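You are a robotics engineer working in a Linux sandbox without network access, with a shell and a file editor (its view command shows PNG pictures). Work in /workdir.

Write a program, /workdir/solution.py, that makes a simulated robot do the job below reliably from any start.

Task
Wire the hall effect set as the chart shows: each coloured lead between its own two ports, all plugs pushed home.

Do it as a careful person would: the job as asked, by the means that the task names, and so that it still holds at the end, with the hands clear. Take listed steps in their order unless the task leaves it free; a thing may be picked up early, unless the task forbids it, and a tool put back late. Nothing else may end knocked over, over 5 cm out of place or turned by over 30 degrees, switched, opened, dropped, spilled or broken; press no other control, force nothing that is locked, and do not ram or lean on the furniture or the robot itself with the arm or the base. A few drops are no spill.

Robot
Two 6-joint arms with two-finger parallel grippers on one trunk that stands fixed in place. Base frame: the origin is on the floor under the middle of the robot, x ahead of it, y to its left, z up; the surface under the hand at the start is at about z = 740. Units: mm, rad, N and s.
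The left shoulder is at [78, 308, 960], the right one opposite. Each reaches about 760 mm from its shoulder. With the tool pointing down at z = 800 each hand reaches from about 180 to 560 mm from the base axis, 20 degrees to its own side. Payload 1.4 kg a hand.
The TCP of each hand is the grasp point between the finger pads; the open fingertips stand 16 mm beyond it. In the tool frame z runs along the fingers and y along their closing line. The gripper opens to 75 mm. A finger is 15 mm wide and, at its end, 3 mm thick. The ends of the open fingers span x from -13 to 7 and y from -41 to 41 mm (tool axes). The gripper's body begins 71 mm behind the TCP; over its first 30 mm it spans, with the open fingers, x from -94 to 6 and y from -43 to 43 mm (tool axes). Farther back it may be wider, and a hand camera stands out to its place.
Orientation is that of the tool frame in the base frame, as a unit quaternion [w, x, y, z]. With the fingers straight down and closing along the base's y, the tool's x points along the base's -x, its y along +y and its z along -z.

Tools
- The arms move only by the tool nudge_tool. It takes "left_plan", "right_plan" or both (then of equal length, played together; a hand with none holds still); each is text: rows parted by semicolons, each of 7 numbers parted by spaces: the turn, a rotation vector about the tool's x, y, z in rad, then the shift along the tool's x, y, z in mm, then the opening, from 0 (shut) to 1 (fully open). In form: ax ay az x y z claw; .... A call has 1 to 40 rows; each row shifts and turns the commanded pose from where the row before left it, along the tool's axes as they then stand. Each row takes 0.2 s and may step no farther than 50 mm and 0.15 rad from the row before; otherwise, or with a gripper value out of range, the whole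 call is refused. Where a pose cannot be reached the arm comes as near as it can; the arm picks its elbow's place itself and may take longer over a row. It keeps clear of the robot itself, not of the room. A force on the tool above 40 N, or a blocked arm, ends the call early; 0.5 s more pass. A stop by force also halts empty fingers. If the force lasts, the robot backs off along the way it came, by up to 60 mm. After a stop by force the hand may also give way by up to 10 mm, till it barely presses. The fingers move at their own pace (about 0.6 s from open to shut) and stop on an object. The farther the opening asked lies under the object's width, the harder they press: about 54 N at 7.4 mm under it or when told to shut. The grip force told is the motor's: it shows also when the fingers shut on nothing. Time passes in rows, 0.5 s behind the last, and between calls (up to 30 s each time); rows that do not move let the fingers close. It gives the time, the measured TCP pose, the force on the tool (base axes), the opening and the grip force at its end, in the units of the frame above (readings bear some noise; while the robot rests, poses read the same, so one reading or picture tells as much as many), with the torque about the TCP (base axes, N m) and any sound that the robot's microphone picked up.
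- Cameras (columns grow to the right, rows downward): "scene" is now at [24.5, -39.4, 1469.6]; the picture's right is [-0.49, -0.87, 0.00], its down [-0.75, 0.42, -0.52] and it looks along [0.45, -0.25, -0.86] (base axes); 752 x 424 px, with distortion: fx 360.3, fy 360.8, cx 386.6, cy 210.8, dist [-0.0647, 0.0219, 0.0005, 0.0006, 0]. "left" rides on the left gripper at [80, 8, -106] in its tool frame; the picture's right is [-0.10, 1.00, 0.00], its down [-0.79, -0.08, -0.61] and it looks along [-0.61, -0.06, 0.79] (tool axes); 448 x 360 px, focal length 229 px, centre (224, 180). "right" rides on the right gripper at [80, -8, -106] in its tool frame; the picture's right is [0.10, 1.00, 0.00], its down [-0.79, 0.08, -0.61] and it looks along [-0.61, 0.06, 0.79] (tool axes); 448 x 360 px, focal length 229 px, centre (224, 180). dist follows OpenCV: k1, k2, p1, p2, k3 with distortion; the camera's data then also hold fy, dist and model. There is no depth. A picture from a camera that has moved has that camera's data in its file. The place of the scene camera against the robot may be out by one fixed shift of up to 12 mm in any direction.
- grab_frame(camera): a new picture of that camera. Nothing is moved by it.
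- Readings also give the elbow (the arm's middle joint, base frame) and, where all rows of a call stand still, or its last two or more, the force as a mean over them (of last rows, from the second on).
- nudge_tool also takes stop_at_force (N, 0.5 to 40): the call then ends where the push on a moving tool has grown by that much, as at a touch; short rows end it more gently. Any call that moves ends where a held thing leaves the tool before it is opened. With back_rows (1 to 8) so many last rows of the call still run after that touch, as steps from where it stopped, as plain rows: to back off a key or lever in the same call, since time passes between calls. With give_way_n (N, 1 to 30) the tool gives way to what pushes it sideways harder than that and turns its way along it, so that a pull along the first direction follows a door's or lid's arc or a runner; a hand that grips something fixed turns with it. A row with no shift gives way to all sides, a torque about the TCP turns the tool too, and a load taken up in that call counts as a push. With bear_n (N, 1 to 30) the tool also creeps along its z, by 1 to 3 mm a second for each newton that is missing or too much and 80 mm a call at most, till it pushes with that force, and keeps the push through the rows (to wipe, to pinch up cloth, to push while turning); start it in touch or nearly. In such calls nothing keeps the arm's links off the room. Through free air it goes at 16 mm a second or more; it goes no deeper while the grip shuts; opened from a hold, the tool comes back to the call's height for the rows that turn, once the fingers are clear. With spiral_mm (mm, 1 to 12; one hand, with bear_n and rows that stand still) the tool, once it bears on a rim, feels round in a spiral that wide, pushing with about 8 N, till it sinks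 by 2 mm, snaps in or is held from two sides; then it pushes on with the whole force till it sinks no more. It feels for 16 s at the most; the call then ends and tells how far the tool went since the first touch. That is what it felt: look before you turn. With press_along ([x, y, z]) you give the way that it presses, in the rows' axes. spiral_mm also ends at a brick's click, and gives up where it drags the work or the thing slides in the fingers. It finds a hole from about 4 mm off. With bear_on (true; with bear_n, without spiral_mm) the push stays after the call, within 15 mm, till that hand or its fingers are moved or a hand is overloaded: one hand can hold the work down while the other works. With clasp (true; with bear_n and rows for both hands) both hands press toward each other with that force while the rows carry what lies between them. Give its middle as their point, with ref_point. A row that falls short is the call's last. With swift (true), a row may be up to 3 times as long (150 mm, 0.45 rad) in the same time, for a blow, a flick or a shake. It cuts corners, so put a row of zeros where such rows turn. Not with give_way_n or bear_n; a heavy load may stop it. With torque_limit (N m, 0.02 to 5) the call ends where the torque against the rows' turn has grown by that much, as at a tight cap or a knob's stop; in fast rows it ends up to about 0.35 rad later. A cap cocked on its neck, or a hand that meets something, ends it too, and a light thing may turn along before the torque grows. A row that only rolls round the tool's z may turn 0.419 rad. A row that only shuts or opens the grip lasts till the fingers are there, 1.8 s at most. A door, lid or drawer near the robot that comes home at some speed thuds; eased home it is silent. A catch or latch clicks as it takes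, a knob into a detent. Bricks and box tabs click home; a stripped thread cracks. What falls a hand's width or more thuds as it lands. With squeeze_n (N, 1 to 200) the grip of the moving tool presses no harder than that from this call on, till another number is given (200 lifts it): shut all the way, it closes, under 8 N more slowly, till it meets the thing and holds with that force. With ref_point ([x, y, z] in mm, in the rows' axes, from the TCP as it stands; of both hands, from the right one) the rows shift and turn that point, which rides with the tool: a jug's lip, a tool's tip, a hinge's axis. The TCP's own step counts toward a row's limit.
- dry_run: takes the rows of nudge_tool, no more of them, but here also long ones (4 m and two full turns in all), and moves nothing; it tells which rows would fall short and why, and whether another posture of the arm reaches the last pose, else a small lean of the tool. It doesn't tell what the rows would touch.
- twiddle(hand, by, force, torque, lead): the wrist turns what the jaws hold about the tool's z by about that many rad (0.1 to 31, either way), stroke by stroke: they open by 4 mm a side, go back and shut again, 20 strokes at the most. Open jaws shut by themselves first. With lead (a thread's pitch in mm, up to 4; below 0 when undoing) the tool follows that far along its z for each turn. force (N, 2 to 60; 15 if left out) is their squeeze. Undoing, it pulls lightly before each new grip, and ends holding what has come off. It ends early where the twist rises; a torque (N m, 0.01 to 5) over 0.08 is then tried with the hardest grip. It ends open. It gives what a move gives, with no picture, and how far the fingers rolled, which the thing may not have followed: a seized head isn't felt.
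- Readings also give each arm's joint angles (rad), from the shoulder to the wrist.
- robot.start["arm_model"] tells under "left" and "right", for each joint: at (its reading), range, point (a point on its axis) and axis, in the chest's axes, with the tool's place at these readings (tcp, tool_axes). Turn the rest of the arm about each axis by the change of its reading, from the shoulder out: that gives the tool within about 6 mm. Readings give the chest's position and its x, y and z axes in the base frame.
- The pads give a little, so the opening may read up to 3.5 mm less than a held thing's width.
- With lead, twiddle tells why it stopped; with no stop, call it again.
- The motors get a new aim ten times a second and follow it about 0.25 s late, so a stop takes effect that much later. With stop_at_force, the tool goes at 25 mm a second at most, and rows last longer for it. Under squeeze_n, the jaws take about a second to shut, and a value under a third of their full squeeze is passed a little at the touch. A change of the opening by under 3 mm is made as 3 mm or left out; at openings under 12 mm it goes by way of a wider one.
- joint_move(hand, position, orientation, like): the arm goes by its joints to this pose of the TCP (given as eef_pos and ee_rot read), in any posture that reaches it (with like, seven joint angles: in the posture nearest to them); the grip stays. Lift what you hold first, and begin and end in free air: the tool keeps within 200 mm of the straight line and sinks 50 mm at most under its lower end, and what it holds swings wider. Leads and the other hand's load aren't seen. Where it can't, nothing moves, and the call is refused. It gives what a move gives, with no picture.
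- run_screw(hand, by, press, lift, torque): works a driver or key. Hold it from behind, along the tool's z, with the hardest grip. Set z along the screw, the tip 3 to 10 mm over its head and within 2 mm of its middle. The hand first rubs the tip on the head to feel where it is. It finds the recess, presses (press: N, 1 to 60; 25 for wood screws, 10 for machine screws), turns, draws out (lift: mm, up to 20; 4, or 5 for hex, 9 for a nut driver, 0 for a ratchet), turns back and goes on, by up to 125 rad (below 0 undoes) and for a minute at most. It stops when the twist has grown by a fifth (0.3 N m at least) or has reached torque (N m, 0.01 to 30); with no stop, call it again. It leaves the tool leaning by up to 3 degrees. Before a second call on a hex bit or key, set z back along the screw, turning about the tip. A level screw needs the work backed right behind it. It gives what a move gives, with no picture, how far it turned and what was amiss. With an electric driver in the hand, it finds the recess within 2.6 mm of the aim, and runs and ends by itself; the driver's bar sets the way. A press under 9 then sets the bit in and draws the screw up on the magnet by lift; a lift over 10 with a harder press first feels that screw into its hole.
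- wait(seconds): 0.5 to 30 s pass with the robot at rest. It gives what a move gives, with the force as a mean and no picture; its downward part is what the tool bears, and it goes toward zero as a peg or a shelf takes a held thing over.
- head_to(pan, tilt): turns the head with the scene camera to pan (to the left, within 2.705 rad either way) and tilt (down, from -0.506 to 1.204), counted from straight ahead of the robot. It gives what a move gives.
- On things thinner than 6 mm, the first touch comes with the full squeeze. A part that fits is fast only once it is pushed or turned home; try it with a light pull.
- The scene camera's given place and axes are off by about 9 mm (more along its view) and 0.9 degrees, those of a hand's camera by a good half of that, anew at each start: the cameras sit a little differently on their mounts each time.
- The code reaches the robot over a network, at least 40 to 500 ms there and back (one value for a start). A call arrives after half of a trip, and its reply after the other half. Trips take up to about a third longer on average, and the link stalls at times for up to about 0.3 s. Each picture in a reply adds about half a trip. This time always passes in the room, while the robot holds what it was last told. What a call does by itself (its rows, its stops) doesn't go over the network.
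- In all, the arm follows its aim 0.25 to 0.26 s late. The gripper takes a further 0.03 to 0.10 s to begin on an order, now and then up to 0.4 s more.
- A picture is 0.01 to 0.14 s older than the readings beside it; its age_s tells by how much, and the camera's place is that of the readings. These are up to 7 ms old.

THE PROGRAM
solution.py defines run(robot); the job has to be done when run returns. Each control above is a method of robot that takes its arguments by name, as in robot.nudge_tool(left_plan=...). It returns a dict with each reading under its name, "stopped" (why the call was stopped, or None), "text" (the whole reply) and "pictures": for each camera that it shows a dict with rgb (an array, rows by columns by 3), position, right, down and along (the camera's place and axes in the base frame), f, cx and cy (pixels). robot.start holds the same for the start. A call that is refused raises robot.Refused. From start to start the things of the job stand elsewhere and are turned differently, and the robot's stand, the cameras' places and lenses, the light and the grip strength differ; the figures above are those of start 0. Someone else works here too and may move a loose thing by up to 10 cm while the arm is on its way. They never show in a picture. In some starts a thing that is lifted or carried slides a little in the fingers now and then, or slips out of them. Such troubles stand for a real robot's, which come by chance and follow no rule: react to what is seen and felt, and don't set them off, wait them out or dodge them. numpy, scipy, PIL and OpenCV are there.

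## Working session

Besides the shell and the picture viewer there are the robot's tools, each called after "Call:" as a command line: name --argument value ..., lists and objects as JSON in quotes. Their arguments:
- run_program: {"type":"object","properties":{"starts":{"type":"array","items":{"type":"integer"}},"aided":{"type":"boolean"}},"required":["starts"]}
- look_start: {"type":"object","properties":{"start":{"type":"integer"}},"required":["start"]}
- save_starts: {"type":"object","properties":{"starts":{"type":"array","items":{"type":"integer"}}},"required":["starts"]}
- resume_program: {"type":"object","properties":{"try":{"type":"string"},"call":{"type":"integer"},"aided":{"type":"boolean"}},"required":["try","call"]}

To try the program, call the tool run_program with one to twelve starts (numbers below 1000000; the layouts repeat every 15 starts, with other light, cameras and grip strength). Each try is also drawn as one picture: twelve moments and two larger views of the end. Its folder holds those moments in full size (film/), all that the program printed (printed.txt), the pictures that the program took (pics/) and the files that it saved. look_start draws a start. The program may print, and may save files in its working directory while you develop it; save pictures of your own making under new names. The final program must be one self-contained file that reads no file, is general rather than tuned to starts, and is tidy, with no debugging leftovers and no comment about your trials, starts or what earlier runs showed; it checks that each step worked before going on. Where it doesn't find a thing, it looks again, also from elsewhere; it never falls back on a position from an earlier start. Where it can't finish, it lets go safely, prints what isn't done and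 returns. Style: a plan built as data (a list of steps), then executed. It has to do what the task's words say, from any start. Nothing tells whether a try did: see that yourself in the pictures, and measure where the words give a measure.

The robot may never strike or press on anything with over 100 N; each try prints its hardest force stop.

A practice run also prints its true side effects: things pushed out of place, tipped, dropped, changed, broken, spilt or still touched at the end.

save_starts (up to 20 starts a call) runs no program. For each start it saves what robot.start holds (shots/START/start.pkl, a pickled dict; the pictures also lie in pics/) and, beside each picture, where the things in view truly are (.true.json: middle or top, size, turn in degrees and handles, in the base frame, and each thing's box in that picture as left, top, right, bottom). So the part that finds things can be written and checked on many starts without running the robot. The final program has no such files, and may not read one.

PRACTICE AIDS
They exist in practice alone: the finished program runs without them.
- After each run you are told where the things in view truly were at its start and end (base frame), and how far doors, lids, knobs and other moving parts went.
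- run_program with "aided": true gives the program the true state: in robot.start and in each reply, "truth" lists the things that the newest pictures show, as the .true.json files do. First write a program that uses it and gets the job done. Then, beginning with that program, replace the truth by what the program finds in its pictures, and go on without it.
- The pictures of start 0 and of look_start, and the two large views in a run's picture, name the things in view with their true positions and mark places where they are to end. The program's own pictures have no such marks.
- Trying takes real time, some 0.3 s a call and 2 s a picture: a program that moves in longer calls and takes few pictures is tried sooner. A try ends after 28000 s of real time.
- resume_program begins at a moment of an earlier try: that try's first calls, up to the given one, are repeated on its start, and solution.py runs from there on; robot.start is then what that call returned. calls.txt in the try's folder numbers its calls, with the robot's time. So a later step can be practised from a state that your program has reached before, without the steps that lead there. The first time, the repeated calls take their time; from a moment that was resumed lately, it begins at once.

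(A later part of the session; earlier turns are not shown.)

```bash
cd /workdir && cat src/g_job.py
```

```text
# ---------------------------------------------------------------- the job

HEAD_TILT = 0.92
CARRY_HEIGHT = 85.0                           # of the tool over the table
SEATING_FORCES, PULLING_FORCES = (14, 17, 20, 22, 24), (7, 9, 12, 15, 18, 21)
WIGGLE, WIDE_WIGGLE = (0.028, 0.028), (0.1, 0.03)      # up and down, and to the sides
GIVE = 0.33                                   # mm by which the readings run ahead of the pin for each newton
SAG = 0.0009                                  # rad by which the pin dips for each newton
SAFE_RISK = 4.5                               # of pinching another cord along with a plug
DOUBTFUL_GAP, OPEN_GAP = 0.8, 2.4             # by which a plug is seen to stand out beyond its neighbours
TRIES_FOR_PORT, TRIES_FOR_LEAD, TRIES_IN_ALL = 7, 14, 80
PATIENCE = 6                                  # setbacks with a lead's second end after which the first is unplugged
TRIOS = [range(first, first + 3) for first in range(0, len(PORTS), 3)]       # ports that are inspected together

# Depths and heights of a pin on its way to a port: over any cord that lies in front of it, and under such a cord.
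PIN_WAYS = (((-26, 25), (-12, 25), (-7, 0)), ((-26, -17), (-9, -17), (-7, 0)))


class Job:
    """The steps of the wiring, and what is known between them."""

    def __init__(self, robot):
        self.robot = robot
        self.arms = [Arm(robot, side) for side in ("left", "right")]
        self.arms[0].other, self.arms[1].other = self.arms[::-1]
        self.bench = self.chart = self.head = self.seen = None
        self.pan, self.order, self.tries = 0.0, list(COLOURS), 0
        self.grip = self.held = None          # the grip at work, and the pose in the tool frame of what it holds
        self.filled = set()                   # ports whose plug has snapped in
        self.standing = set()                 # ports in which a plug may stand short of home
        self.inspected = set()                # ports that were looked at since a lead was last handled
        self.freed = set()                    # leads that were lifted clear of the others
        self.jams = []                        # ports in which a plug has jammed
        self.unplugged = []                   # leads that were taken out of the way of such ports
        self.mishaps = []                     # pieces at which a grip has failed
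        self.laid = []                        # places where plugs were laid
        self.setbacks = dict.fromkeys(COLOURS, 0)        # failures with each lead's second end

    @property
    def arm(self):
        return self.grip.arm

    def open_ports(self, colour=None):
        return [port for port in (self.chart[colour] if colour else range(len(PORTS))) if port not in self.filled]

    def colour_of(self, port):
        return next(colour for colour in COLOURS if port in self.chart[colour])

    def anchors(self, colour):
        """Where a lead's cord leaves those of its plugs that are home."""
        return [PORTS[port] + AHEAD * (BOOT_END - SLEEVE_END) for port in self.chart[colour] if port in self.filled]

    # looking at the bench

    def park(self):
        """Takes the empty hands up and out of the scene camera's view."""
        for arm in self.arms:
            if np.abs(arm.joints - arm.parked).max() > 0.25:
                low = self.bench is not None and arm.tool[2, 3] < 130
                up = [shifted(arm.tool, UP * (130 - arm.tool[2, 3]) - AHEAD * 20)] if low else []
                arm.move(*(up if arm.route(up) is not None else []), arm.parked, speed=235, rest=0)

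    def scene_views(self):
        """Pictures of the bench in its frame: first the usual one, then with the head turned elsewhere."""
        self.park()
        for pan, tilt in ((0, 0), (0.3, 0.05), (-0.3, 0.05), (0, -0.15), (0, 0.2)):
            wanted = [self.pan + pan, HEAD_TILT + tilt]
            if self.head != wanted:
                self.robot.head_to(pan=wanted[0], tilt=wanted[1])
                self.head = wanted
            view = View(self.robot.grab_frame(camera="scene")["pictures"]["scene"])
            bench, fit = find_bench(view, self.bench)
            if fit > (0.8 if self.bench is None else 0.6):
                yield view.moved(inverse(bench) @ view.frame), bench

    def find_set(self):
        """Finds the boxes and reads the chart."""
        for view, bench in self.scene_views():
            self.chart = read_chart(view)
            if self.chart:
                self.bench, self.pan = bench, math.atan2(bench[1, 3], bench[0, 3])
                for arm in self.arms:
                    arm.calibration.bench = bench
                return
        raise Trouble("the three boxes and their chart are not seen clearly")

    def calibrate(self, arm):
        """Looks at the sockets from poses like those of the work, until the arm knows where it is."""
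        self.park()
        arm.calibration.errors[BENCH] = arm.other.calibration.errors[BENCH]
        out, good, way_in = arm.outward, 0, UP * 60
        for number in range(12):
            back, inner = max(-170, 365 - arm.bench[0, 3]), out * 20 - arm.bench[1, 3]
            x, y, z, yaw, tilt, roll, opening = [
                (back, out * 156, 110, 0, 0.8, 0, 75), (back + 30, inner + out * 40, 80, -out * 0.3, 0.7, 0, 75),
                (back, inner, 65, out * 0.5, 0.45, 0, 24), (-80, inner + out * 20, 65, 0, 0.5, out * 0.4, 12),
                (-80, out * 270, 65, 0, 0.55, 0, 24), (back, out * 300, 65, -out * 0.6, 0.45, 0, 24)][number % 6]
            tool = pose([x, y, z], turn([-roll, 0, 0]) @ hand_rotation(yaw, tilt))
            if number >= 6 and good >= 4:
                return
            if (good or z > 70) and arm.can_move(shifted(tool, way_in), tool):
                arm.opening = opening
                arm.move(shifted(tool, way_in), tool)
                arm.look(self.open_ports())
                good, way_in = good + (len(arm.sockets) >= 3), UP * 0
        if good < 3:
            raise Trouble(f"the {arm.side} hand's camera does not find the sockets")

    def failures(self, piece):
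        """How often a grip has failed at a piece."""
        return sum(other.colour == piece.colour and np.linalg.norm(other.position - piece.position) < 20
                   for other in self.mishaps)

    def survey(self, colour):
        """The pieces by which a lead can be taken; looks also from elsewhere while none of its plugs is seen."""
        plugs, surveys = [], []
        for view, _ in self.scene_views():
            surveys.append(Survey(view))
            plugs = sorted(surveys[-1].plugs(colour), key=lambda plug: 0.12 * self.failures(plug) - plug.score)
            if plugs:
                break
        if not surveys:
            raise Trouble("the three boxes are not seen")
        self.seen, plugs = surveys[-1 if plugs else 0], plugs[:len(self.open_ports(colour))]
        return plugs + self.seen.cords(colour, plugs, self.anchors(colour))

    # choosing

    def grips(self, pieces):
        """All ways to take one of the pieces, the best first."""
        found = []
        for piece, arm, backward in itertools.product(pieces, self.arms, (False, True)):
            for tilt in CORD_TILTS if piece.lead else PLUG_TILTS:
                grip = Grip(arm, piece, tilt, backward)
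                if grip.is_possible(self.filled):
                    grip.risk = copy.copy(grip).avoid(self.seen.view, self.seen.shares, 3.0) + 5 * self.failures(piece)
                    grip.cost += grip.risk + 8 * max(0.7 - piece.score, 0)
                    found.append(grip)
        return sorted(found, key=lambda grip: grip.cost)

    def deliveries(self, grips, ports):
        """Pairs of a grip and a port that its arm can take the plug to, the best first."""
        found = []
        for grip, port in itertools.product(grips, ports):
            reach = None if grip.backward or grip.piece.lead else roll_for(grip.arm, grip.held(), port)
            if reach:
                distance = np.linalg.norm(PORTS[port] - grip.piece.position)
                found.append((grip.cost + reach[1] + distance / 150, grip, port))
        return [(grip, port) for _, grip, port in sorted(found, key=lambda option: option[0])]

    def places(self, colour, port, allowed):
        """Free places, the best first, from which an arm could take a plug to a port."""
        distance = np.mean([arm.bench[0, 3] for arm in self.arms])
        nearest = max(365 - distance, MAT_FRONT + 70)
        options = grid(np.arange(nearest, -104, 15.0), np.arange(-360, 361, 15.0), [0, -0.45, 0.45, -1, 1])
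        points = np.c_[options[:, :2], [SLEEVE_RADIUS] * len(options)]
        ahead, partner = yaw_rotations(options[:, 2])[:, :, 0], sum(self.chart[colour]) - port
        crowding = sum(self.seen.crowding(colour, points + ahead * along) * weight
                       for along, weight in ((-22, 10), (-6, 22), (12, 10)))
        tried = sum(0.6 * (np.linalg.norm(points - place.position, axis=1) < 35)
                    for place in self.laid if place.colour == colour)
        costs = (crowding + np.linalg.norm(points - PORTS[port], axis=1) / 200 + np.abs(options[:, 2])
                 + 2 * ~uncrossed(points.T, PORTS[partner], port, partner)
                 + np.maximum(395 - distance - options[:, 0], 0) / 40 + np.maximum(options[:, 0] + 135, 0) / 30 + tried)
        takers = [(arm, tilt) for arm in self.arms for tilt in (0.5, 0.6)
                  if roll_for(arm, Grip(arm, Plug(colour, points[0], 0), tilt).held(), port)]

        def is_in_easy_reach(place, arm, tilt):
            farther = place.at(place.position - LEFT * arm.outward * 30 + AHEAD * 10)
            return Grip(arm, farther, tilt).is_possible(self.filled)

        for k in np.argsort(costs)[:len(costs) // 2]:
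            place = Plug(colour, points[k], options[k, 2])
            if allowed(place) and any(is_in_easy_reach(place, arm, tilt) for arm, tilt in takers):
                yield place

    def settings_down(self, grip, port):
        """The grip as it would stand with its plug laid at one free place or another, the best first.

        A cord that is held too near its plugged end for any of them is taken toward them as far as it goes.
        """
        piece, anchors = grip.piece, self.anchors(grip.piece.colour)

        def at(place):
            laid = piece.laid(place)
            return grip.moved_to(laid.at(tethered(laid.position, laid, anchors)))

        def allowed(place, short):
            down = at(place)
            return (np.linalg.norm((down.piece.plug().position - place.position)[:2]) < short
                    and np.linalg.norm(down.piece.position - piece.position) > 25 and down.is_possible(self.filled))

        for short in (15, 300) if piece.lead else (1,):
            yield from map(at, self.places(piece.colour, port, lambda place: allowed(place, short)))

    def plan_lift(self, grip, ports):
        """Actions that lift a lead clear by one plug, lay the other in reach, and deliver or set down the first."""
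        colour, arm = grip.piece.colour, grip.arm
        port = next((port for _, port in self.deliveries([grip], ports)), None)
        if port is None:
            port, other = sorted(ports, key=lambda p: -arm.outward * PORTS[p, 1])
            downs = itertools.islice(self.settings_down(grip, port), 0, 30, 6)
            ends = [(down.piece.position, (self.set_down, down)) for down in downs]
        else:
            other = next(p for p in ports if p != port)
            ends = [(PORTS[port], (self.insert, port))]
        for end, last in ends:
            def allowed(place):
                offset = apply(inverse(place.frame), end)
                return (abs(offset[1]) > 70 and np.linalg.norm(offset) < 280 and abs(place.yaw) < 0.5
                        and all(arm.solve(tool) is not None for tool in laying_path(grip, place, end)))

            for tail in itertools.islice(self.places(colour, other, allowed), 0, 40, 4):
                path = laying_path(grip, tail, end)
                if arm.can_move(*path):
                    return [(self.lift_out, path), last]
        return []

    def plan_shift(self, grip, ports):
        """Actions that bring a plug, once it or its cord is held, to where it can be taken to its port."""
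        port = min(ports, key=lambda port: np.linalg.norm(PORTS[port] - grip.piece.position))
        for down in itertools.islice(self.settings_down(grip, port), 0, 16, 4):
            if grip.arm.can_move(down.tool(120), down.tool()):
                return [(self.draw_out if grip.piece.lead else self.set_down, down)]
        return []

    def next_actions(self, colour):
        """What to do next for a lead, as a list of actions with their arguments."""
        ports = self.open_ports(colour)
        for port in self.standing.intersection(ports):
            return [(self.reseat, port)]
        if len(ports) == 1 and self.setbacks[colour] >= PATIENCE:
            return [(self.start_over, sum(self.chart[colour]) - ports[0])]
        grips = self.grips(self.survey(colour))
        direct = self.deliveries(grips, ports)
        choices = [(grip, port) for grip, port in direct if grip.risk < SAFE_RISK]
        if len(ports) == 2:
            both = [(first, port) for first, port in choices
                    if any(uncrossed(first.piece.position, second.piece.position, port, partner)
                           and uncrossed(PORTS[port], second.piece.position, port, partner)
                           for second, partner in choices)]
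            far = any(np.linalg.norm(PORTS[port] - grip.piece.position) > 260 for grip, port in both[:1])
            tangled = far or self.seen.touches(colour, filter(self.anchors, COLOURS))
            choices = (both or choices) if colour in self.freed else ([] if tangled else both)
        for grip, port in choices[:6]:
            if grip.arm.can_move(grip.tool(120), grip.tool()):
                return [(self.pick, grip), (self.insert, port)]
        served = dict(reversed(direct))
        for grip in sorted(grips, key=lambda grip: grip.cost - 1.5 * (grip in served))[:16]:
            if grip.arm.can_move(grip.tool(120), grip.tool()):
                if len(ports) == 1 and grip in served:
                    return [(self.pick, grip), (self.insert, served[grip])]
                can_lift = len(ports) == 2 and not grip.piece.lead
                actions = (can_lift and self.plan_lift(grip, ports)) or self.plan_shift(grip, ports)
                if actions:
                    return [(self.pick, grip), *actions]
        raise Trouble("no hand can take it" if grips else "no part of it is seen within reach")

    # handling a lead

    def pick(self, grip):
        """Takes a lying plug or cord: looks at it from above, sets the fingertips on the table beside it, closes."""
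        self.grip, self.held, self.inspected = grip, None, set()
        arm, expected, daring = grip.arm, grip.piece, SAFE_RISK + 4 * self.failures(grip.piece)
< truncated lines 267-322 >
... @ self.held @ pose(-AHEAD * back, turn(LEFT * dip)) @ inverse(self.held)
            up[2, 3] = CARRY_HEIGHT
            if hand_is_clear(up, 11, []) and self.arm.can_move(up):
                return [up]
        return []

    def lift_out(self, path):
        """Lifts the held lead until it hangs free, then lays it down along a path."""
        self.bring(*self.rising(), *raising_path(self.arm, self.arm.tool), path[0], speed=170, rest=4)
        self.arm.move(*path[1:], speed=150, rest=0)
        self.freed.add(self.grip.piece.colour)

    def draw_out(self, grip):
        """Lifts the held cord until its plug hangs free, and lets it down so that the plug lies ahead of the hand."""
        arm, cord = self.arm, grip.piece
        hanging = [shifted(arm.tool, UP * (cord.lead + 15)),
                   shifted(grip.tool(cord.lead + 35), heading(cord.yaw) * (cord.trail + 10))]
        hanging = [pose(tethered(tool[:3, 3], cord, self.anchors(cord.colour)), tool[:3, :3]) for tool in hanging]
        hanging = [tool for tool in hanging if arm.solve(tool) is not None and hand_is_clear(tool, 0, self.filled)]
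        self.bring(*(hanging or [grip.tool(CARRY_HEIGHT)]), speed=150, rest=3)
        self.bring(grip.tool(10), speed=110)
        self.release(grip)

    def set_down(self, grip):
        """Lays what the hand holds on the table."""
        self.bring(*self.rising(), grip.tool(CARRY_HEIGHT - 15), grip.tool(14), speed=170)
        self.touch_table(grip)
        self.release(grip)

    def release(self, grip):
        self.arm.grip(grip.opening)
        self.arm.move(grip.tool(35), speed=120, rest=0)
        self.laid.append(grip.piece.plug())

    def insert(self, port):
        """Brings the held plug to a port, feels for the hole and pushes it home; lays it down anew if that fails."""
        arm, taken, misses, bias = self.arm, self.held, [], np.zeros(2)
        reach = roll_for(arm, taken, port)
        if reach:
            self.approach(port, reach[0])
        for number in range(TRIES_FOR_PORT):
            reach = reach and self.look_at_plug(taken, 0.41 * (number > 1)) and roll_for(arm, self.held, port)
            if not reach:
                break
            roll, as_taken = reach[0], (arm.tool[:3, :3] @ (apply(self.held, PIN) - apply(taken, PIN)))[1:]
            shift = likeliest_shift([(0.0, 1.0), (as_taken, 0.4 / (1 + np.sum(as_taken ** 2) / 16))],
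                                    [self.pin_in(port, tool)[1:] for tool in misses])
            way = PIN_WAYS[self.jams.count(port) % len(PIN_WAYS)]
            way_in = [aimed(self.held, port, roll, depth, shift + bias + [0, over]) for depth, over in way]
            self.bring(*way_in, speed=70)
            self.standing.add(port)
            arm.move(aimed(self.held, port, roll, 3, shift + bias), speed=45, rest=0)
            tool, off = arm.tool, shift - self.pin_in(port)[1:]
            bias += 0.7 * np.clip(off, -5, 5) * (np.abs(off) > 1.2)
            arm.sounds.clear()
            met = self.shove(port, roll, 3)
            if met < 11 and self.sinks_in(port, roll, met):
                if self.seat(port, roll, (3,)):
                    return
                self.approach(port, roll)
            else:
                misses.append(tool)
                taken = felt_at(self.held, arm.mount, met) if 2.5 < abs(met + 0.5) < 8 else taken
                arm.relax()
                self.bring(shifted(arm.tool, -AHEAD * 18), aimed(self.held, port, roll, -27), speed=90)
                self.standing.remove(port)
        self.lay_aside(port)
        raise Trouble(f"the plug did not go into port {PORT_NAMES[port]} as it was held")

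    def regrip(self, port, gap):
        """Takes hold of the plug that stands in a port, gap mm short of home; gives the hand's roll."""
        self.park()
        lying, options = Plug(self.colour_of(port), [-120, PORTS[port, 1], SLEEVE_RADIUS], 0), []
        for grip in (Grip(arm, lying, tilt) for arm in self.arms for tilt in (0.5, 0.6)):
            held = grip.held() @ pose(UP * 3)
            if reach := roll_for(grip.arm, held, port):
                options.append((grip.cost + reach[1], grip, held, reach[0]))
        if not options:
            raise Trouble(f"no hand reaches port {PORT_NAMES[port]}")
        _, self.grip, self.held, roll = min(options, key=lambda option: option[0])
        arm, around = self.arm, aimed(self.held, port, roll, PIN_DEPTH - gap)
        arm.opening = 23.0
        arm.move(shifted(around, [-30, 0, 90]), shifted(around, turn([roll, 0, 0]) @ [-8, 0, 32]))
        arm.move(around, speed=70)
        arm.grip(0)
        if arm.width < Plug.widths[0]:
            self.let_go(roll)
            if port not in self.gaps(TRIOS[port // 3]):
                self.standing.discard(port)
                self.filled.discard(port)
            raise Trouble(f"the fingers found no plug in port {PORT_NAMES[port]}")
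        arm.sounds.clear()
        return roll

    def reseat(self, port):
        """Grips anew a plug that stands in a port short of home, and pushes it home.

        One that jams is taken out and inserted the other way round the cord that it has pinched. If it jams again,
        it is laid down, and that cord's lead is unplugged to be wired later.
        """
        self.inspected = set()
        if self.seat(port, self.regrip(port, 5.0), PULLING_FORCES):
            return
        self.jams.append(port)
        if self.jams.count(port) % len(PIN_WAYS):
            self.insert(port)
        else:
            self.lay_aside(port)
            self.clear(port)

    def clear(self, port):
        """Unplugs the nearer end of the lead whose cord most likely lies across a port."""
        self.survey(self.colour_of(port))
        signs = self.seen.in_front_of(port)

        def unlikeliness(other):
            colour = self.colour_of(other)
            return abs(PORTS[other, 1] - PORTS[port, 1]) / 200 - signs[colour] + 0.6 * self.unplugged.count(colour)

        suspects = self.filled.difference(self.chart[self.colour_of(port)])
        if suspects:
            other = min(suspects, key=unlikeliness)
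            self.unplugged.append(self.colour_of(other))
            self.unplug(other)
            self.lay_aside(other)

    def start_over(self, port):
        """Unplugs a lead whose other end cannot be got in, and lifts it clear so that it untwists and lies anew."""
        colour = self.colour_of(port)
        self.setbacks[colour] = 0
        self.survey(colour)
        self.unplug(port)
        for action, argument in self.plan_lift(self.grip, self.chart[colour]) or [(self.lay_aside, port)]:
            action(argument)

    def unplug(self, port):
        self.inspected = set()
        roll = self.regrip(port, 1.5)
        self.filled.remove(port)
        self.standing.add(port)
        self.take_out(port, roll, PULLING_FORCES)

    def lay_aside(self, port):
        """Lays the held plug down where it can be taken to its port again."""
        self.set_down(next(self.settings_down(self.grip, port), self.grip))

    def press_again(self, port, gap):
        """Grips anew a plug that has snapped in, and pushes it the rest of the way."""
        roll = self.regrip(port, gap + 1.5)
        for force in SEATING_FORCES[:3]:
            self.shove(port, roll, force, WIGGLE)
        self.let_go(roll)

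    def approach(self, port, roll):
        before = aimed(self.held, port, roll, -27)
        self.bring(*self.rising(), shifted(before, [-18, 0, 45]), before, speed=190)

    def look_at_plug(self, taken, least_fit):
        """Looks at the sockets and at how the plug sits in the fingers; false if it sits unclearly or has slid."""
        view, hidden = self.arm.look(self.open_ports(), empty=False)
        ground = np.median(view.rgb[table_mask(view, hidden)], axis=0)
        seen, fit = fit_held_plug(view.moved(self.arm.mount), ground, self.grip.piece.colour, taken)
        self.held = seen if fit > 0.26 else taken
        return self.arm.width > Plug.widths[0] and max(fit, 0) >= least_fit

    def pin_in(self, port, tool=None):
        """Where the tip of the held plug's pin is, or was at another pose of the tool, from the mouth of a port."""
        return apply((self.arm.tool if tool is None else tool) @ self.held, PIN) - PORTS[port]

    def shove(self, port, roll, force, wiggle=None):
        """Pushes the held plug toward a port (below 0: pulls it), perhaps wiggling it; gives the pin's depth."""
        leans = [(0, 0)]
        if wiggle:
            leans += [*(wiggle * heading(angle)[:2] for angle in np.arange(9) * math.pi / 4), (0, 0)]
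        (depth, *shift), way = self.pin_in(port), np.sign(force)
        tools = [aimed(self.held, port, roll, depth + 3 * way, shift, (dip - SAG * force, yaw)) for dip, yaw in leans]
        try:
            self.arm.press(tools, AHEAD * way, abs(force), apply(self.held, PIN))
        except Trouble:
            force = 3 * way
        return self.pin_in(port)[0] - GIVE * force

    def sinks_in(self, port, roll, met):
        """Whether the pin, which met something at that depth, gives way to a push, as it does only in the hole."""
        depth = self.shove(port, roll, 11)
        if 0.4 < depth - met < 2.5 and depth < 8:
            depth = self.shove(port, roll, 13, WIDE_WIGGLE)
        return depth - met > 2.5 or depth > 8 or self.arm.has_heard("snap")

    def seat(self, port, roll, pulls):
        """Pushes a plug home and lets go of it (true) or, if it does not snap in, takes it out again (false)."""
        if not self.push_home(port, roll):
            self.take_out(port, roll, pulls)
            return False
        self.standing.remove(port)
        self.filled.add(port)
        self.let_go(roll)
        return True

    def take_out(self, port, roll, pulls):
        if not self.pull_out(port, roll, pulls):
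            self.let_go(roll)
            raise Trouble(f"the plug stands in port {PORT_NAMES[port]} short of home")
        self.standing.remove(port)

    def push_home(self, port, roll):
        """Pushes harder and harder until the plug snaps in, and then once more; gives whether it did.

        A hand that goes on beyond home without a snap has lost its hold, and stops.
        """
        for force in SEATING_FORCES:
            depth = self.shove(port, roll, force, WIGGLE)
            if self.arm.has_heard("snap"):
                self.shove(port, roll, min(force + 3, 22))
                return True
            if depth > PIN_DEPTH + 6:
                break
        return False

    def pull_out(self, port, roll, forces):
        """Pulls harder and harder until the hand comes away; gives whether it did so with the plug."""
        self.arm.relax()
        start = self.pin_in(port)[0]
        for force in forces:
            if self.shove(port, roll, -force, WIGGLE) < start - 12:
                self.arm.relax()
                return self.is_holding()
        return False

    def let_go(self, roll):
        self.held = None
        self.arm.relax()
        self.arm.grip(23.0)
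        self.arm.move(shifted(self.arm.tool, turn([roll, 0, 0]) @ [-14, 0, 32]), speed=100, rest=0)

    def recover(self):
        """Puts what a hand still holds back where it lay, unless it sticks in a port, and opens the fingers."""
        taken = self.standing | self.filled
        if self.is_holding() and all(np.linalg.norm(self.pin_in(port) - AHEAD * 12) > 16 for port in taken):
            self.mishaps.append(self.grip.piece)
            with contextlib.suppress(Trouble):
                self.set_down(self.grip)
        if self.grip and self.arm.opening == 0:
            self.arm.grip(22.0)

    # the steps of the plan

    def choose_order(self):
        """Puts first the leads whose plugs lie nearest to the boxes, where the others would cover them."""
        for view, _ in itertools.islice(self.scene_views(), 1):
            survey = Survey(view)
            nearness = {colour: min([plug.position[0] for plug in survey.plugs(colour)[:2]], default=-500)
                        for colour in COLOURS}
            self.order.sort(key=nearness.get, reverse=True)

    def wire(self, rank):
        """Works on a lead until both its plugs are home."""
        colour = self.order[rank]
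        for _ in range(TRIES_FOR_LEAD):
            if not self.open_ports(colour) or self.tries == TRIES_IN_ALL:
                return
            self.tries += 1
            try:
                for action, argument in self.next_actions(colour):
                    action(argument)
            except Trouble as trouble:
                print(f"{colour} lead: {trouble}")
                self.setbacks[colour] += len(self.open_ports(colour)) == 1
                self.recover()

    def gaps(self, ports):
        """How far the plugs in neighbouring ports stand out beyond the deepest of them, where that is seen clearly."""
        arm = self.arms[int(PORTS[ports[0], 1] < 0)]
        seen = {port: [] for port in ports if port in self.filled | self.standing}
        self.park()
        way_in = [-60, 0, 40]
        for beyond in (72, 52, 62, 90):
            tool = looking_along(arm, arm.outward * (np.abs(PORTS[ports, 1]).max() + beyond))
            if any(len(gaps) < 2 for gaps in seen.values()) and arm.can_move(shifted(tool, way_in), tool):
                arm.opening = 15.0
                arm.move(shifted(tool, way_in), tool)
                (view, _), way_in = arm.look([]), UP * 0
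                outs = {port: out for port in seen if (out := standing_out(view, port)) is not None}
                deepest = [out for out in outs.values() if out < min(outs.values()) + 0.8]
                for port, out in outs.items():
                    seen[port].append(out - min(np.mean(deepest), 3.0))
        return {port: np.median(gaps) for port, gaps in seen.items() if gaps}

    def inspect(self, ports):
        """Looks whether the plugs in neighbouring ports are fully home, and pushes those in doubt once more."""
        if self.inspected.issuperset(ports):
            return
        gaps = self.gaps(ports)
        doubtful = [port for port in ports if port in self.filled and gaps.get(port, math.inf) > DOUBTFUL_GAP]
        for port in doubtful:
            self.press_again(port, gaps.get(port, 2.0))
        for port, gap in (self.gaps(ports) if doubtful else gaps).items():
            if port in self.filled and gap > OPEN_GAP:
                print(f"The plug in port {PORT_NAMES[port]} stands {gap:.1f} mm short of home.")
                self.filled.remove(port)
                self.standing.add(port)
        self.inspected.update(ports)

    def report(self):
        if self.chart is None:
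            print("Not done: no lead is wired.")
        for colour in COLOURS if self.chart else []:
            for port in self.open_ports(colour):
                print(f"Not done: the {colour} lead is not plugged into port {PORT_NAMES[port]}.")
```

```bash
cd /workdir && cat src/f_plan.py src/h_run.py; cat dev/harness.py
```

```text
# ---------------------------------------------------------------- choosing grips and places

BEST_TILT, PLUG_TILTS, CORD_TILTS = 0.5, (0.5, 0.6, 0.4, 0.7, 0.3), (0.25, 0.45)
PIN = AHEAD * PIN_TIP
PIN_DEPTH = PIN_TIP - SLEEVE_END
DROOP = 1.0                   # mm by which a plug sinks in the fingers once it is lifted
NEAREST_CAMERA = 196.0        # mm ahead of the trunk's axis that a low hand's camera has to stay


def hand_is_clear(tool, opening, filled, margin=4.0):
    """Whether the hand keeps off the boxes and off the plugs in the filled ports."""
    shares = np.linspace(0, 1, 6)[:, None, None]
    lower = np.vstack([FINGER_END[:4], FINGER_ROOT[:4]])
    upper = np.vstack([FINGER_END[[6, 7, 4, 5]], FINGER_ROOT[[7, 5, 6, 4]]])
    finger = (lower * shares + upper * (1 - shares)).reshape(-1, 3)
    camera = grid([62, 98], [-24, 24], [-122, -90])
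    x, y, z = apply(tool, np.vstack([on_finger(finger, opening, 1), on_finger(finger, opening, -1), PALM, camera])).T
    sample_card = 45 * ((np.abs(y) < 25) & (x > 25))
    boxes = (x > -margin) & (np.abs(y) < ROW_END + margin) & (z < BOX_HEIGHT + margin + sample_card)
    plugs = [(np.abs(y - PORTS[port, 1]) < 9) & (x > -75) & (z < PORT_HEIGHT + 9) for port in filled]
    return not (boxes.any() or np.any(plugs))


class Grip:
    """A way for an arm to take a lying plug or cord: from behind, or backward, with the hand on the pin's side."""

    def __init__(self, arm, piece, tilt, backward=False):
        self.arm, self.piece, self.tilt, self.backward = arm, piece, tilt, backward
        self.aside, self.opening, self.risk = 0.0, 2 * piece.radius + 11, 0.0
        if piece.lead:
            self.along, self.cost = 0.0, 4.5 + 2 * tilt + backward + piece.lead / 70
        else:
            self.along = 5.0 if backward else -11.0 - 15 * max(BEST_TILT - tilt, 0)
            self.cost = 6 * abs(tilt - BEST_TILT) + 1.5 * backward

    def tool(self, raised=0.0):
        """The tool's pose with the fingertips so far over the table."""
        rotation = hand_rotation(self.piece.yaw + math.pi * self.backward, self.tilt)
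        x, y, _ = apply(self.piece.frame, [self.along, self.aside, 0])
        return pose([x, y, raised - (rotation @ FINGER_TIP)[2]], rotation)

    def held(self, tool=None):
        """The piece's pose in the tool frame once the fingers, standing on the table, have taken and lifted it."""
        tool = self.tool() if tool is None else shifted(tool, -UP * apply(tool, BETWEEN_TIPS)[2])
        lying = inverse(tool) @ shifted(self.piece.frame, -UP * DROOP)
        axis, side = unit(lying[:3, 0] * [1, 0, 1]), LEFT * np.sign(lying[1, 1])
        return pose(lying[:3, 3] * [1, 0, 1], np.array([axis, side, np.cross(axis, side)]).T)

    def moved_to(self, piece):
        """The grip as it stands when the hand has laid what it holds there."""
        moved = copy.copy(self)
        moved.piece, moved.aside, moved.opening = piece, 0.0, 2 * piece.radius + 9
        return moved

    def is_possible(self, filled):
        arm = self.arm
        if not hand_is_clear(self.tool(), self.opening, filled):
            return False
        joints = [arm.solve(self.tool(raised)) for raised in (-4, 60)]
        if any(q is None for q in joints):
            return False
        self.cost += 3 * max(1.0 - joints[0][2], 0) + 0.5 * abs(joints[0][5])
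        return apply(arm.chain.forward(arm.calibration.reading(joints[0], 0)), arm.mount[:3, 3])[0] > NEAREST_CAMERA

    def avoid(self, view, shares, slop):
        """Shifts and narrows the grip away from other cords; gives the risk of pinching one that remains."""
        alongs, asides, radius = np.arange(-34, 35.0), np.arange(-22, 23.0), self.piece.radius
        points = grid(alongs, asides, [CORD_RADIUS + 0.5 - self.piece.position[2]]).reshape(len(alongs), len(asides), 3)
        around = clutter(view, shares, self.piece, points, slop)

        def finger_risk(under, way, gap):
            swept = (way * asides > radius) * np.clip((gap + 2 - way * asides) / slop + 1, 0, 1)
            return 10 * np.max(around * under * swept) + 6 * math.exp((radius - gap) / 1.7) + 0.02 * gap

        options, gaps = [], radius + np.array([2.5, 3.5, 5, 7])
        for shift in (0, -3, -6, 3, 7) if self.backward or self.piece.lead else (0, -3, -6):
            forward = (alongs - self.along - shift) * (-1 if self.backward else 1)
            under = np.clip(np.minimum(forward + 2, 12 - forward) / slop + 1, 0, 1)[:, None]
            sides = [min((finger_risk(under, way, gap), gap) for gap in gaps) for way in (1, -1)]
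            options.append((sides[0][0] + sides[1][0] + 0.1 * abs(shift), shift, sides[0][1], sides[1][1]))
        risk, shift, left, right = min(options)
        self.along, self.aside, self.opening = self.along + shift, (left - right) / 2, left + right
        return risk + 3 * around[np.abs(alongs) < 14][:, np.abs(asides) < 3].mean(axis=1).max()


def aimed(held, port, roll, depth, shift=(0.0, 0.0), lean=(0.0, 0.0)):
    """The tool's pose with the held plug's pin so deep in a port, rolled about the pin and leant about its tip."""
    return pose(PORTS[port] + [depth, *shift], turn([0, *lean]) @ turn([roll, 0, 0])) @ pose(-PIN) @ inverse(held)


def roll_for(arm, held, port):
    """The roll toward its own side with which an arm reaches a port at ease, and its cost; None if it cannot."""
    options = []
    for roll in -arm.outward * np.array([0.0, 0.2, 0.4, 0.55]):
        if 0.24 < held[2, 0] < 0.74 and hand_is_clear(aimed(held, port, roll, PIN_DEPTH), 11, [], 0.0):
            joints = arm.solve(aimed(held, port, roll, PIN_DEPTH + 6))
            if joints is not None and joints[2] > 0.75:
                options.append((4 * abs(roll) + 12 * max(1.1 - joints[2], 0), roll))
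    return min(options)[::-1] if options else None


def uncrossed(one, other, port, other_port):
    """Whether two plugs of a lead lie in the order of their ports, so that wiring them twists no loop into the cord."""
    return (one[1] - other[1]) * (PORTS[port, 1] - PORTS[other_port, 1]) > 0


def covering(points, loops):
    """How many cords, wired between these pairs of ports, enclose points of the table or pass close by them."""
    count = np.zeros(points.shape[:-1])
    for ports in loops:
        middle, half = PORTS[ports, 1].mean(), np.ptp(PORTS[ports, 1]) / 2
        reach = math.sqrt(max((CORD_LENGTH / 2) ** 2 - half ** 2, 400))
        back, aside = np.minimum(points[..., 0] + SLEEVE_END - BOOT_END, 0), points[..., 1] - middle
        count += np.clip(1.3 - (np.hypot(back / reach, aside / half) - 1) * min(half, reach) / 25, 0, 1)
    return count


def haven(ports):
    """The point of the table, beside the outer of a lead's ports, that other leads' loops are least likely to reach."""
    y = max(PORTS[ports, 1], key=abs)
    return np.array([-130, y + math.copysign(40, y), SLEEVE_RADIUS])


def best_order(plugs, chart, wired):
    """The order for the leads with these loose plugs in which the fewest get trapped under the loops of the others."""
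    points = {colour: np.array([*(plug.position for plug in lying), haven(chart[colour])])
              for colour, lying in plugs.items()}
    covers = {(colour, other): covering(points[colour], [chart[other]]) for colour in plugs for other in chart}

    def cost(colour, earlier):
        *counts, at_haven = sum((covers[colour, other] for other in earlier), np.zeros(len(points[colour])))
        trapped = min(min(counts, default=0), 1)
        return trapped * (1 + 1.5 * min(at_haven, 1)) + 0.12 * sum(counts) + 0.05 * at_haven

    return min(itertools.permutations(plugs),
               key=lambda order: sum(cost(colour, [*wired, *order[:rank]]) for rank, colour in enumerate(order)))


def likeliest_shift(guesses, misses):
    """Where on the box's front to put the pin next, from weighted guesses at the hole and the places that missed."""
    shifts = grid(*[np.arange(-8, 8.1, 0.5)] * 2)
    belief = sum(weight * (1 + np.sum(((shifts - guess) / [1.3, 1.8]) ** 2, axis=1) / 4) ** -3
                 for guess, weight in guesses)
    for miss in misses:
        belief *= 1 - 0.9 / (1 + np.exp((np.linalg.norm(shifts - miss, axis=1) - 1.8) / 0.4))
    return shifts[cv2.GaussianBlur(belief.reshape(33, 33), (0, 0), 2.6, borderType=cv2.BORDER_CONSTANT).argmax()]


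def felt_at(held, camera, depth):
    """A held plug's pose, corrected along the camera's line of sight where its pin met the box at an unlikely depth."""
    sight = (held[:3, 3] - camera[:3, 3]) * [1, 0, 1]
    return shifted(held, sight * (np.clip(depth, -2.5, 1.0) - depth) / (sight @ held[:3, 0]))


def laying_path(grip, tail, toward):
    """Tool poses that let the hanging plug down at tail and lay its cord behind it, bending toward a point."""
    arm = grip.arm
    side = math.copysign(1, apply(inverse(tail.frame), toward)[1])
    shoulder = apply(inverse(arm.bench), arm.chain.points[0])
    poses = []
    for height, back, aside, tilt in ((465, 0, 0, 1.2), (420, 0, 0, 1.2), (385, 40, 0, 1.1), (325, 105, 0, 1.0),
                                      (255, 130, 35, 0.8), (175, 100, 90, 0.65)):
        point = apply(tail.frame, [24 - back, side * aside, height - SLEEVE_RADIUS])
        yaw = math.atan2(*(point - shoulder)[1::-1]) * min(height / 420, 1)
        poses.append(pose(point + heading(yaw) * (-45 if grip.backward else 32), hand_rotation(yaw, tilt)))
    return poses


def raising_path(arm, tool):
    """Tool poses that lift a lead straight up from where its plug was taken, as far as the arm reaches."""
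    shoulder = apply(inverse(arm.bench), arm.chain.points[0])
    place = tool[:3, 3] * [1, 1, 0]
    yaw = math.atan2(*(place - shoulder)[1::-1])
    stages = ((200, 0.7), (340, 0.95), (465, 1.2))
    poses = [pose(place + UP * height, hand_rotation(yaw, tilt)) for height, tilt in stages]
    return [raised for raised in poses if arm.solve(raised) is not None]


def looking_along(arm, y):
    """The tool's pose with its camera over the plugs at y, looking along the row toward the other arm."""
    rotation = turn(-LEFT * 0.4) @ hand_rotation(-arm.outward * math.pi / 2, 0.45)
    return pose([-16, y, 104] - (rotation @ arm.mount[:3, 3]) * [1, 1, 0], rotation)


def tethered(point, piece, anchors):
    """The nearest point to which a piece of a lead can go without pulling at an end that is plugged in."""
    for anchor in anchors:
        point = anchor + (point - anchor) * min(1.0, (CORD_LENGTH - 25 - piece.lead) / np.linalg.norm(point - anchor))
    return point


# ---------------------------------------------------------------- the plan

PASSES = 4
Step = collections.namedtuple("Step", "name action arguments is_vital", defaults=((), False))


def make_plan(job):
    """The job as a list of steps. Wiring and inspecting are repeated; they do nothing where all is well."""
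    plan = [Step("find the set and read its chart", job.find_set, is_vital=True)]
    plan += [Step(f"calibrate the {arm.side} arm", job.calibrate, (arm,), is_vital=True) for arm in job.arms]
    plan += [Step("choose the order of the leads", job.choose_order)]
    for _ in range(PASSES):
        plan += [Step(f"wire lead {rank + 1}", job.wire, (rank,)) for rank in range(len(COLOURS))]
        plan += [Step(f"inspect the plugs from port {PORT_NAMES[trio[0]]} on", job.inspect, (trio,)) for trio in TRIOS]
    return plan


def perform(job, step):
    """Carries out a step, and if it fails, lets go safely and tries once more; gives whether it worked."""
    for _ in range(2):
        try:
            step.action(*step.arguments)
            return True
        except Exception as trouble:
            print(f"Could not {step.name}: {trouble!r}")
            with contextlib.suppress(Trouble, job.robot.Refused):
                job.recover()
    return False


def run(robot):
    job = Job(robot)
    for step in make_plan(job):
        if not perform(job, step) and step.is_vital:
            break
    perform(job, Step("take the hands clear", job.park))
    job.report()

import pickle, time, sys
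np.set_printoptions(suppress=True, linewidth=200, precision=2)
LOG = []
FILES = [open('log.pkl', 'wb')]
def flush(keep=0):
    while len(LOG) > keep:
        if FILES[-1].tell() > 25e6: FILES[-1].close(); FILES.append(open(f'log{len(FILES)}.pkl', 'wb'))
        pickle.dump(LOG.pop(0), FILES[-1])
    FILES[-1].flush()
HOME = {}
def watch(spy):
    job = JOBS[-1] if JOBS else None
    if not (job and job.bench is not None and spy.truth): return
    for t in spy.truth:
        if not t['name'].endswith(' plug'): continue
        p = apply(inverse(job.bench), t['centre'])
        for port in job.filled:
            colour = next(c for c in COLOURS if port in job.chart[c])
            if t['name'].startswith(colour) and abs(p[1] - PORTS[port, 1]) < 22 and abs(p[2] - 35) < 12 and p[0] > -50:
                if HOME.get(port) != t['centre'][0]:
                    if port in HOME or t['centre'][0] % 50 != 43: print(f'    MOVED #{spy.calls} {colour} {PORT_NAMES[port]} {HOME.get(port)} -> {t["centre"]}')
                    HOME[port] = t['centre'][0]
JOBS = []
_init = Job.__init__
def init(self, robot): _init(self, robot); JOBS.append(self)
Job.__init__ = init
def note(kind, **kw): flush(6); LOG.append(dict(kind=kind, **kw))
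class Spy:
    def __init__(self, robot):
        self.robot, self.start, self.Refused = robot, robot.start, robot.Refused; self.time = 0; self.calls = 0; self.job = None; self.truth = robot.start.get('truth'); pickle.dump(robot.start, FILES[0])
    def __getattr__(self, name):
        def call(**kw):
            r = getattr(self.robot, name)(**kw); self.calls += 1
            self.time = r.get('time', self.time); self.truth = r.get('truth', self.truth)
            if name == 'grab_frame': self.pic = r['pictures'][kw['camera']]; note('pic', cam=kw['camera'], pic=self.pic, truth=r.get('truth'), call=self.calls, time=self.time)
            else: note('call', name=name, kw=kw, call=self.calls, time=self.time, reply={k: v for k, v in r.items() if k != 'pictures'})
            watch(self)
            for line in r.get('text', '').splitlines():
                if line.startswith('heard') and 'snap' not in line: print('   ', self.calls, line)
            if r.get('stopped') and 'blocked' not in r['stopped']: print('   ', self.calls, r['stopped'][:100])
            return r
        return call
_look = Arm.look
def look(self, *a, **k):
    before = self.tool; e0 = self.calibration.errors.copy(); d0 = self.calibration.doubt.copy()
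    v, h = _look(self, *a, **k)
    LOG[-1].update(q=self.q.copy(), c=self.command.copy(), width=self.width, frame=v.frame, tool=self.tool, before=before, mount=self.mount, bench=self.bench, bench0=self.calibration.bench, sockets=self.sockets, errors=self.calibration.errors.copy(), e0=e0, d0=d0, args=(a, k))
    return v, h
Arm.look = look
_follow = Arm.follow
def follow(self, path, rest=1, **guard):
    q0, c0, j0, lag = self.q.copy(), self.command.copy(), self.joints, {w: l.copy() for w, l in self.lag.items()}
    n = self.robot.calls
    _follow(self, path, rest, **guard)
    if self.robot.calls > n + 2: print(f'    astray #{n + 1} {self.side} now', difference(self.chain.forward(self.joints), self.chain.forward(path[-1]))[:3].round(0))
    note('move', side=self.side, q0=q0, c0=c0, j0=j0, lag=lag, path=np.array(path), q=self.q.copy(), c=self.command.copy(), joints=self.joints, rest=rest, time=self.reply['time'],
         err=difference(self.chain.forward(self.joints), self.chain.forward(path[-1])))
Arm.follow = follow
def save(robot): flush()
def truth_of(job):
    a = job.arm; T = [t for t in (job.robot.truth or []) if t['name'] == job.grip.piece.colour + ' plug']
    if not T: return None
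    tcp = a.chain.forward(a.q)[:3, 3]; t = min(T, key=lambda t: np.linalg.norm(np.array(t['centre']) - tcp))
    return t['centre'], t['yaw'], t.get('tilt')
def traced(name):
    f = getattr(Job, name)
    def g(self, *a, **k):
        d = a[0]
        if isinstance(d, Grip): d = f'{d.arm.side} {d.piece} tilt {d.tilt} back {d.backward} cost {d.cost:.1f}' + f' lead {d.piece.lead:.0f} plug {d.piece.plug().position[:2].round()}' * bool(d.piece.lead)
        elif isinstance(d, list): d = d[0][:3, 3]
        print(f'[{self.robot.time:.0f} #{self.robot.calls}] {name} {d}'); note('step', name=name, arg=str(d), call=self.robot.calls, time=self.robot.time)
        r = f(self, *a, **k)
        if name == 'pick' and (self.grip.risk > 2 or self.grip.piece.lead): print(f'    held risk {self.grip.risk:.1f} width {self.arm.width}')
        return r
    setattr(Job, name, g)
for _n in ('pick', 'lift_out', 'set_down', 'draw_out', 'insert', 'reseat', 'press_again', 'clear', 'start_over'): traced(_n)
FIT = []
_fit = fit_held_plug
def fit_held_plug(view, ground, colour, held):
    r = _fit(view, ground, colour, held); FIT[:] = r; return r
_measure = Job.look_at_plug
def look_at_plug(self, taken, least):
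    r = _measure(self, taken, least); d = inverse(taken) @ FIT[0]
    for l in LOG[-1:]:
        if l['kind'] == 'pic': l.update(held0=taken.copy(), held=self.held.copy(), colour=self.grip.piece.colour, true=truth_of(self), fit=FIT[1])
    LOOK[:] = [f'#{self.robot.calls} fit {FIT[1]:.2f} pitch {math.degrees(math.asin(d[2, 0])):.0f} pin {(apply(d, PIN) - PIN).round(1)} sock {len(self.arm.sockets)}']
    if not (r and roll_for(self.arm, self.held, 5 if self.arm.outward > 0 else 6)): print('    look', *LOOK, truth_of(self) or '', self.arm.width)
    return r
Job.look_at_plug = look_at_plug
SEQ, LOOK, TOUCH = [], [], []
_shove = Job.shove
def shove(self, port, roll, force, wiggle=None):
    TOUCH[:] = self.pin_in(port), truth_of(self)
    d = _shove(self, port, roll, force, wiggle)
    if force == 3 and d >= 11: print('    nothing met', PORT_NAMES[port], d)
    SEQ.append(f"{force}{'W' if wiggle == WIDE_WIGGLE else ''}:{d:.1f}" + '!' * bool(self.arm.has_heard('snap')) + (f"({(truth_of(self)[0][0] - 18) % 50 - 25:.0f})" if truth_of(self) else ''))
    return d
Job.shove = shove
_sinks = Job.sinks_in
def sinks_in(self, port, roll, met):
    t0, tr0 = TOUCH; SEQ[:] = SEQ[-1:]
    r = _sinks(self, port, roll, met)
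    note('push', port=port, side=self.arm.side, roll=roll, touch=t0, true0=tr0, seq=list(SEQ), ok=r, true1=truth_of(self), colour=self.grip.piece.colour, held=self.held.copy(), call=self.robot.calls)
    print('    try', PORT_NAMES[port], *LOOK, 'roll', abs(roll), 'touch', t0.round(1), tr0 or '', *SEQ, 'IN' if r else 'miss'); SEQ.clear()
    return r
Job.sinks_in = sinks_in
_home = Job.push_home
def push_home(self, port, roll):
    r = _home(self, port, roll); print('    home', *SEQ, *['UNSEATED'] * (not r)); note('home', seq=list(SEQ), port=port, colour=self.grip.piece.colour); SEQ.clear()
    return r
Job.push_home = push_home
_pull = Job.pull_out
def pull_out(self, port, roll, forces):
    r = _pull(self, port, roll, forces); print('    pull', *SEQ, 'OUT' if r else 'STAYS', truth_of(self) or ''); SEQ.clear()
    return r
Job.pull_out = pull_out
_report = Job.report
def report(self):
    _report(self); self.robot.job = self
    for v, _ in itertools.islice(self.scene_views(), 1): pass
Job.report = report
_gaps = Job.gaps
def gaps(self, ports):
    r = _gaps(self, ports); print(f'    gaps #{self.robot.calls}', *[f'{PORT_NAMES[p]} {r[p]:.2f}' if p in r else f'{PORT_NAMES[p]} ?' for p in ports]); return r
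Job.gaps = gaps
```

```bash
cd /workdir && sed -n 262,326p src/g_job.py; cat dev/m1.py; diff keep/src_031/g_job.py keep/src_034/g_job.py; diff keep/src_031/e_arm.py keep/src_034/e_arm.py; diff keep/src_031/g_job.py src/g_job.py
```

```text
    def pick(self, grip):
        """Takes a lying plug or cord: looks at it from above, sets the fingertips on the table beside it, closes."""
        self.grip, self.held, self.inspected = grip, None, set()
        arm, expected, daring = grip.arm, grip.piece, SAFE_RISK + 4 * self.failures(grip.piece)
        self.mishaps.append(expected)
        arm.opening = 25.0
        arm.move(grip.tool(120), grip.tool(50))
        view, hidden = arm.look(self.open_ports())
        shares = table_shares(view, 61, hidden)
        seen = expected.seen_in(view, shares[expected.colour])
        if seen is None:
            self.mishaps.append(expected)
            raise Trouble(f"the {expected} is not there")
        grip.piece = seen
        grip.risk = grip.avoid(view, shares, 2.0)
        if grip.risk > daring:
            raise Trouble(f"the {grip.piece} lies too close to another cord")
        if not grip.is_possible(self.filled):
            raise Trouble(f"the {grip.piece} cannot be taken as it lies")
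        arm.opening = grip.opening
        forward = heading(grip.piece.yaw + math.pi * grip.backward)
        arm.move(shifted(grip.tool(32), -forward * 3), grip.tool(15), speed=120)
        self.touch_table(grip)
        touch, self.held = (arm.q, arm.taken_up), grip.held(arm.tool)
        arm.grip(0)
        width = arm.width
        if not expected.widths[0] < width < expected.widths[1]:
            arm.grip(grip.opening)
            raise Trouble(f"the fingers closed to {width} mm on the {grip.piece}")
        arm.learn_table(*touch)
        arm.move(shifted(arm.tool, UP * 22), speed=100, rest=0)
        self.mishaps.pop()

    def touch_table(self, grip):
        self.arm.move(grip.tool(2), speed=50, rest=0)
        with contextlib.suppress(Trouble):
            self.arm.press([grip.tool()], -UP, 2.5, BETWEEN_TIPS)

    def is_holding(self):
        return self.held is not None and self.arm.opening == 0 and self.arm.width > self.grip.piece.widths[0] / 2

    def bring(self, *waypoints, speed, rest=1):
        """Moves what the hand holds, and checks that it is still there and that no cord holds the hand back."""
        self.arm.move(*waypoints, speed=speed, rest=rest)
        if not self.is_holding():
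            raise Trouble(f"the {self.grip.piece.name} has left the fingers")
        short = np.linalg.norm(difference(self.arm.tool, waypoints[-1])[:3])
        if short > 14:
            raise Trouble(f"the hand is held back by {short:.0f} mm")

    def rising(self):
        """The waypoint, if one is needed, that takes the hand up over the other leads.

        A plug also goes backward and dips its pin, so that a cord which lies on the pin slides off.
        """
        tool, options = self.arm.tool, ((25, 0.45), (25, 0), (0, 0))
        if tool[2, 3] >= CARRY_HEIGHT:
            return []
        for back, dip in options[2 if self.grip.piece.lead else self.grip.backward:]:
            up = tool @ self.held @ pose(-AHEAD * back, turn(LEFT * dip)) @ inverse(self.held)
            up[2, 3] = CARRY_HEIGHT
            if hand_is_clear(up, 11, []) and self.arm.can_move(up):
                return [up]
        return []
import traceback
_run = run
def run(robot):
    robot = Spy(robot)
    try:
        _run(robot)
        end = f'FILLED {len(robot.job.filled)} time {robot.time:.0f} calls {robot.calls}'
    except Exception as e:
        print(traceback.format_exc()); end = 'CRASH ' + repr(e)[:150]
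    finally: save(robot)
    print(' ' * 2600)
    print(end)
10a11
> TUGS = (20, 25, 30, 35)                       # that end a lift, at the first try with a piece and at later ones
304c305
<     def bring(self, *waypoints, speed, rest=1):
---
>     def bring(self, *waypoints, speed, rest=1, **guard):
306c307
<         self.arm.move(*waypoints, speed=speed, rest=rest)
---
>         self.arm.move(*waypoints, speed=speed, rest=rest, **guard)
312a314,318
>     def lift_gently(self, *waypoints):
>         """Lifts what the hand holds slowly, and stops at a tug, for a wired cord may have caught on it."""
>         tug = TUGS[min(self.failures(self.grip.piece), len(TUGS) - 1)]
>         self.bring(*waypoints, speed=150, stop_at_force=tug)
> 
330c336,338
<         self.bring(*self.rising(), *raising_path(self.arm, self.arm.tool), path[0], speed=170, rest=4)
---
>         stages = [*raising_path(self.arm, self.arm.tool), path[0]]
>         self.lift_gently(*self.rising(), stages[0])
>         self.bring(*stages, speed=170, rest=4)
341c349,351
<         self.bring(*(hanging or [grip.tool(CARRY_HEIGHT)]), speed=150, rest=3)
---
>         hanging = hanging or [grip.tool(CARRY_HEIGHT)]
>         self.lift_gently(hanging[0])
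>         self.bring(*hanging, speed=150, rest=3)
192c192
<     def play(self, commands):
---
>     def play(self, commands, **guard):
197c197
<             self.read(self.robot.nudge_tool(**{self.side + "_plan": ";".join(rows[first:first + 40])}))
---
>             self.read(self.robot.nudge_tool(**{self.side + "_plan": ";".join(rows[first:first + 40])}, **guard))
236c236
<     def follow(self, path, rest=1):
---
>     def follow(self, path, rest=1, **guard):
240c240
<         self.play(commands + commands[-1:] * rest)
---
>         self.play(commands + commands[-1:] * rest, **guard)
244c244
<             self.play(self.lead(self.timed([self.joints, path[-1]], 100.0))[0])
---
>             self.play(self.lead(self.timed([self.joints, path[-1]], 100.0))[0], **guard)
279c279,280
<     def move(self, *waypoints, speed=220.0, rest=1):
---
>     def move(self, *waypoints, speed=220.0, rest=1, **guard):
>         """Goes through waypoints; guard may give a stop_at_force."""
283c284
<         self.follow(self.timed(path, speed), rest)
---
>         self.follow(self.timed(path, speed), rest, **guard)
```

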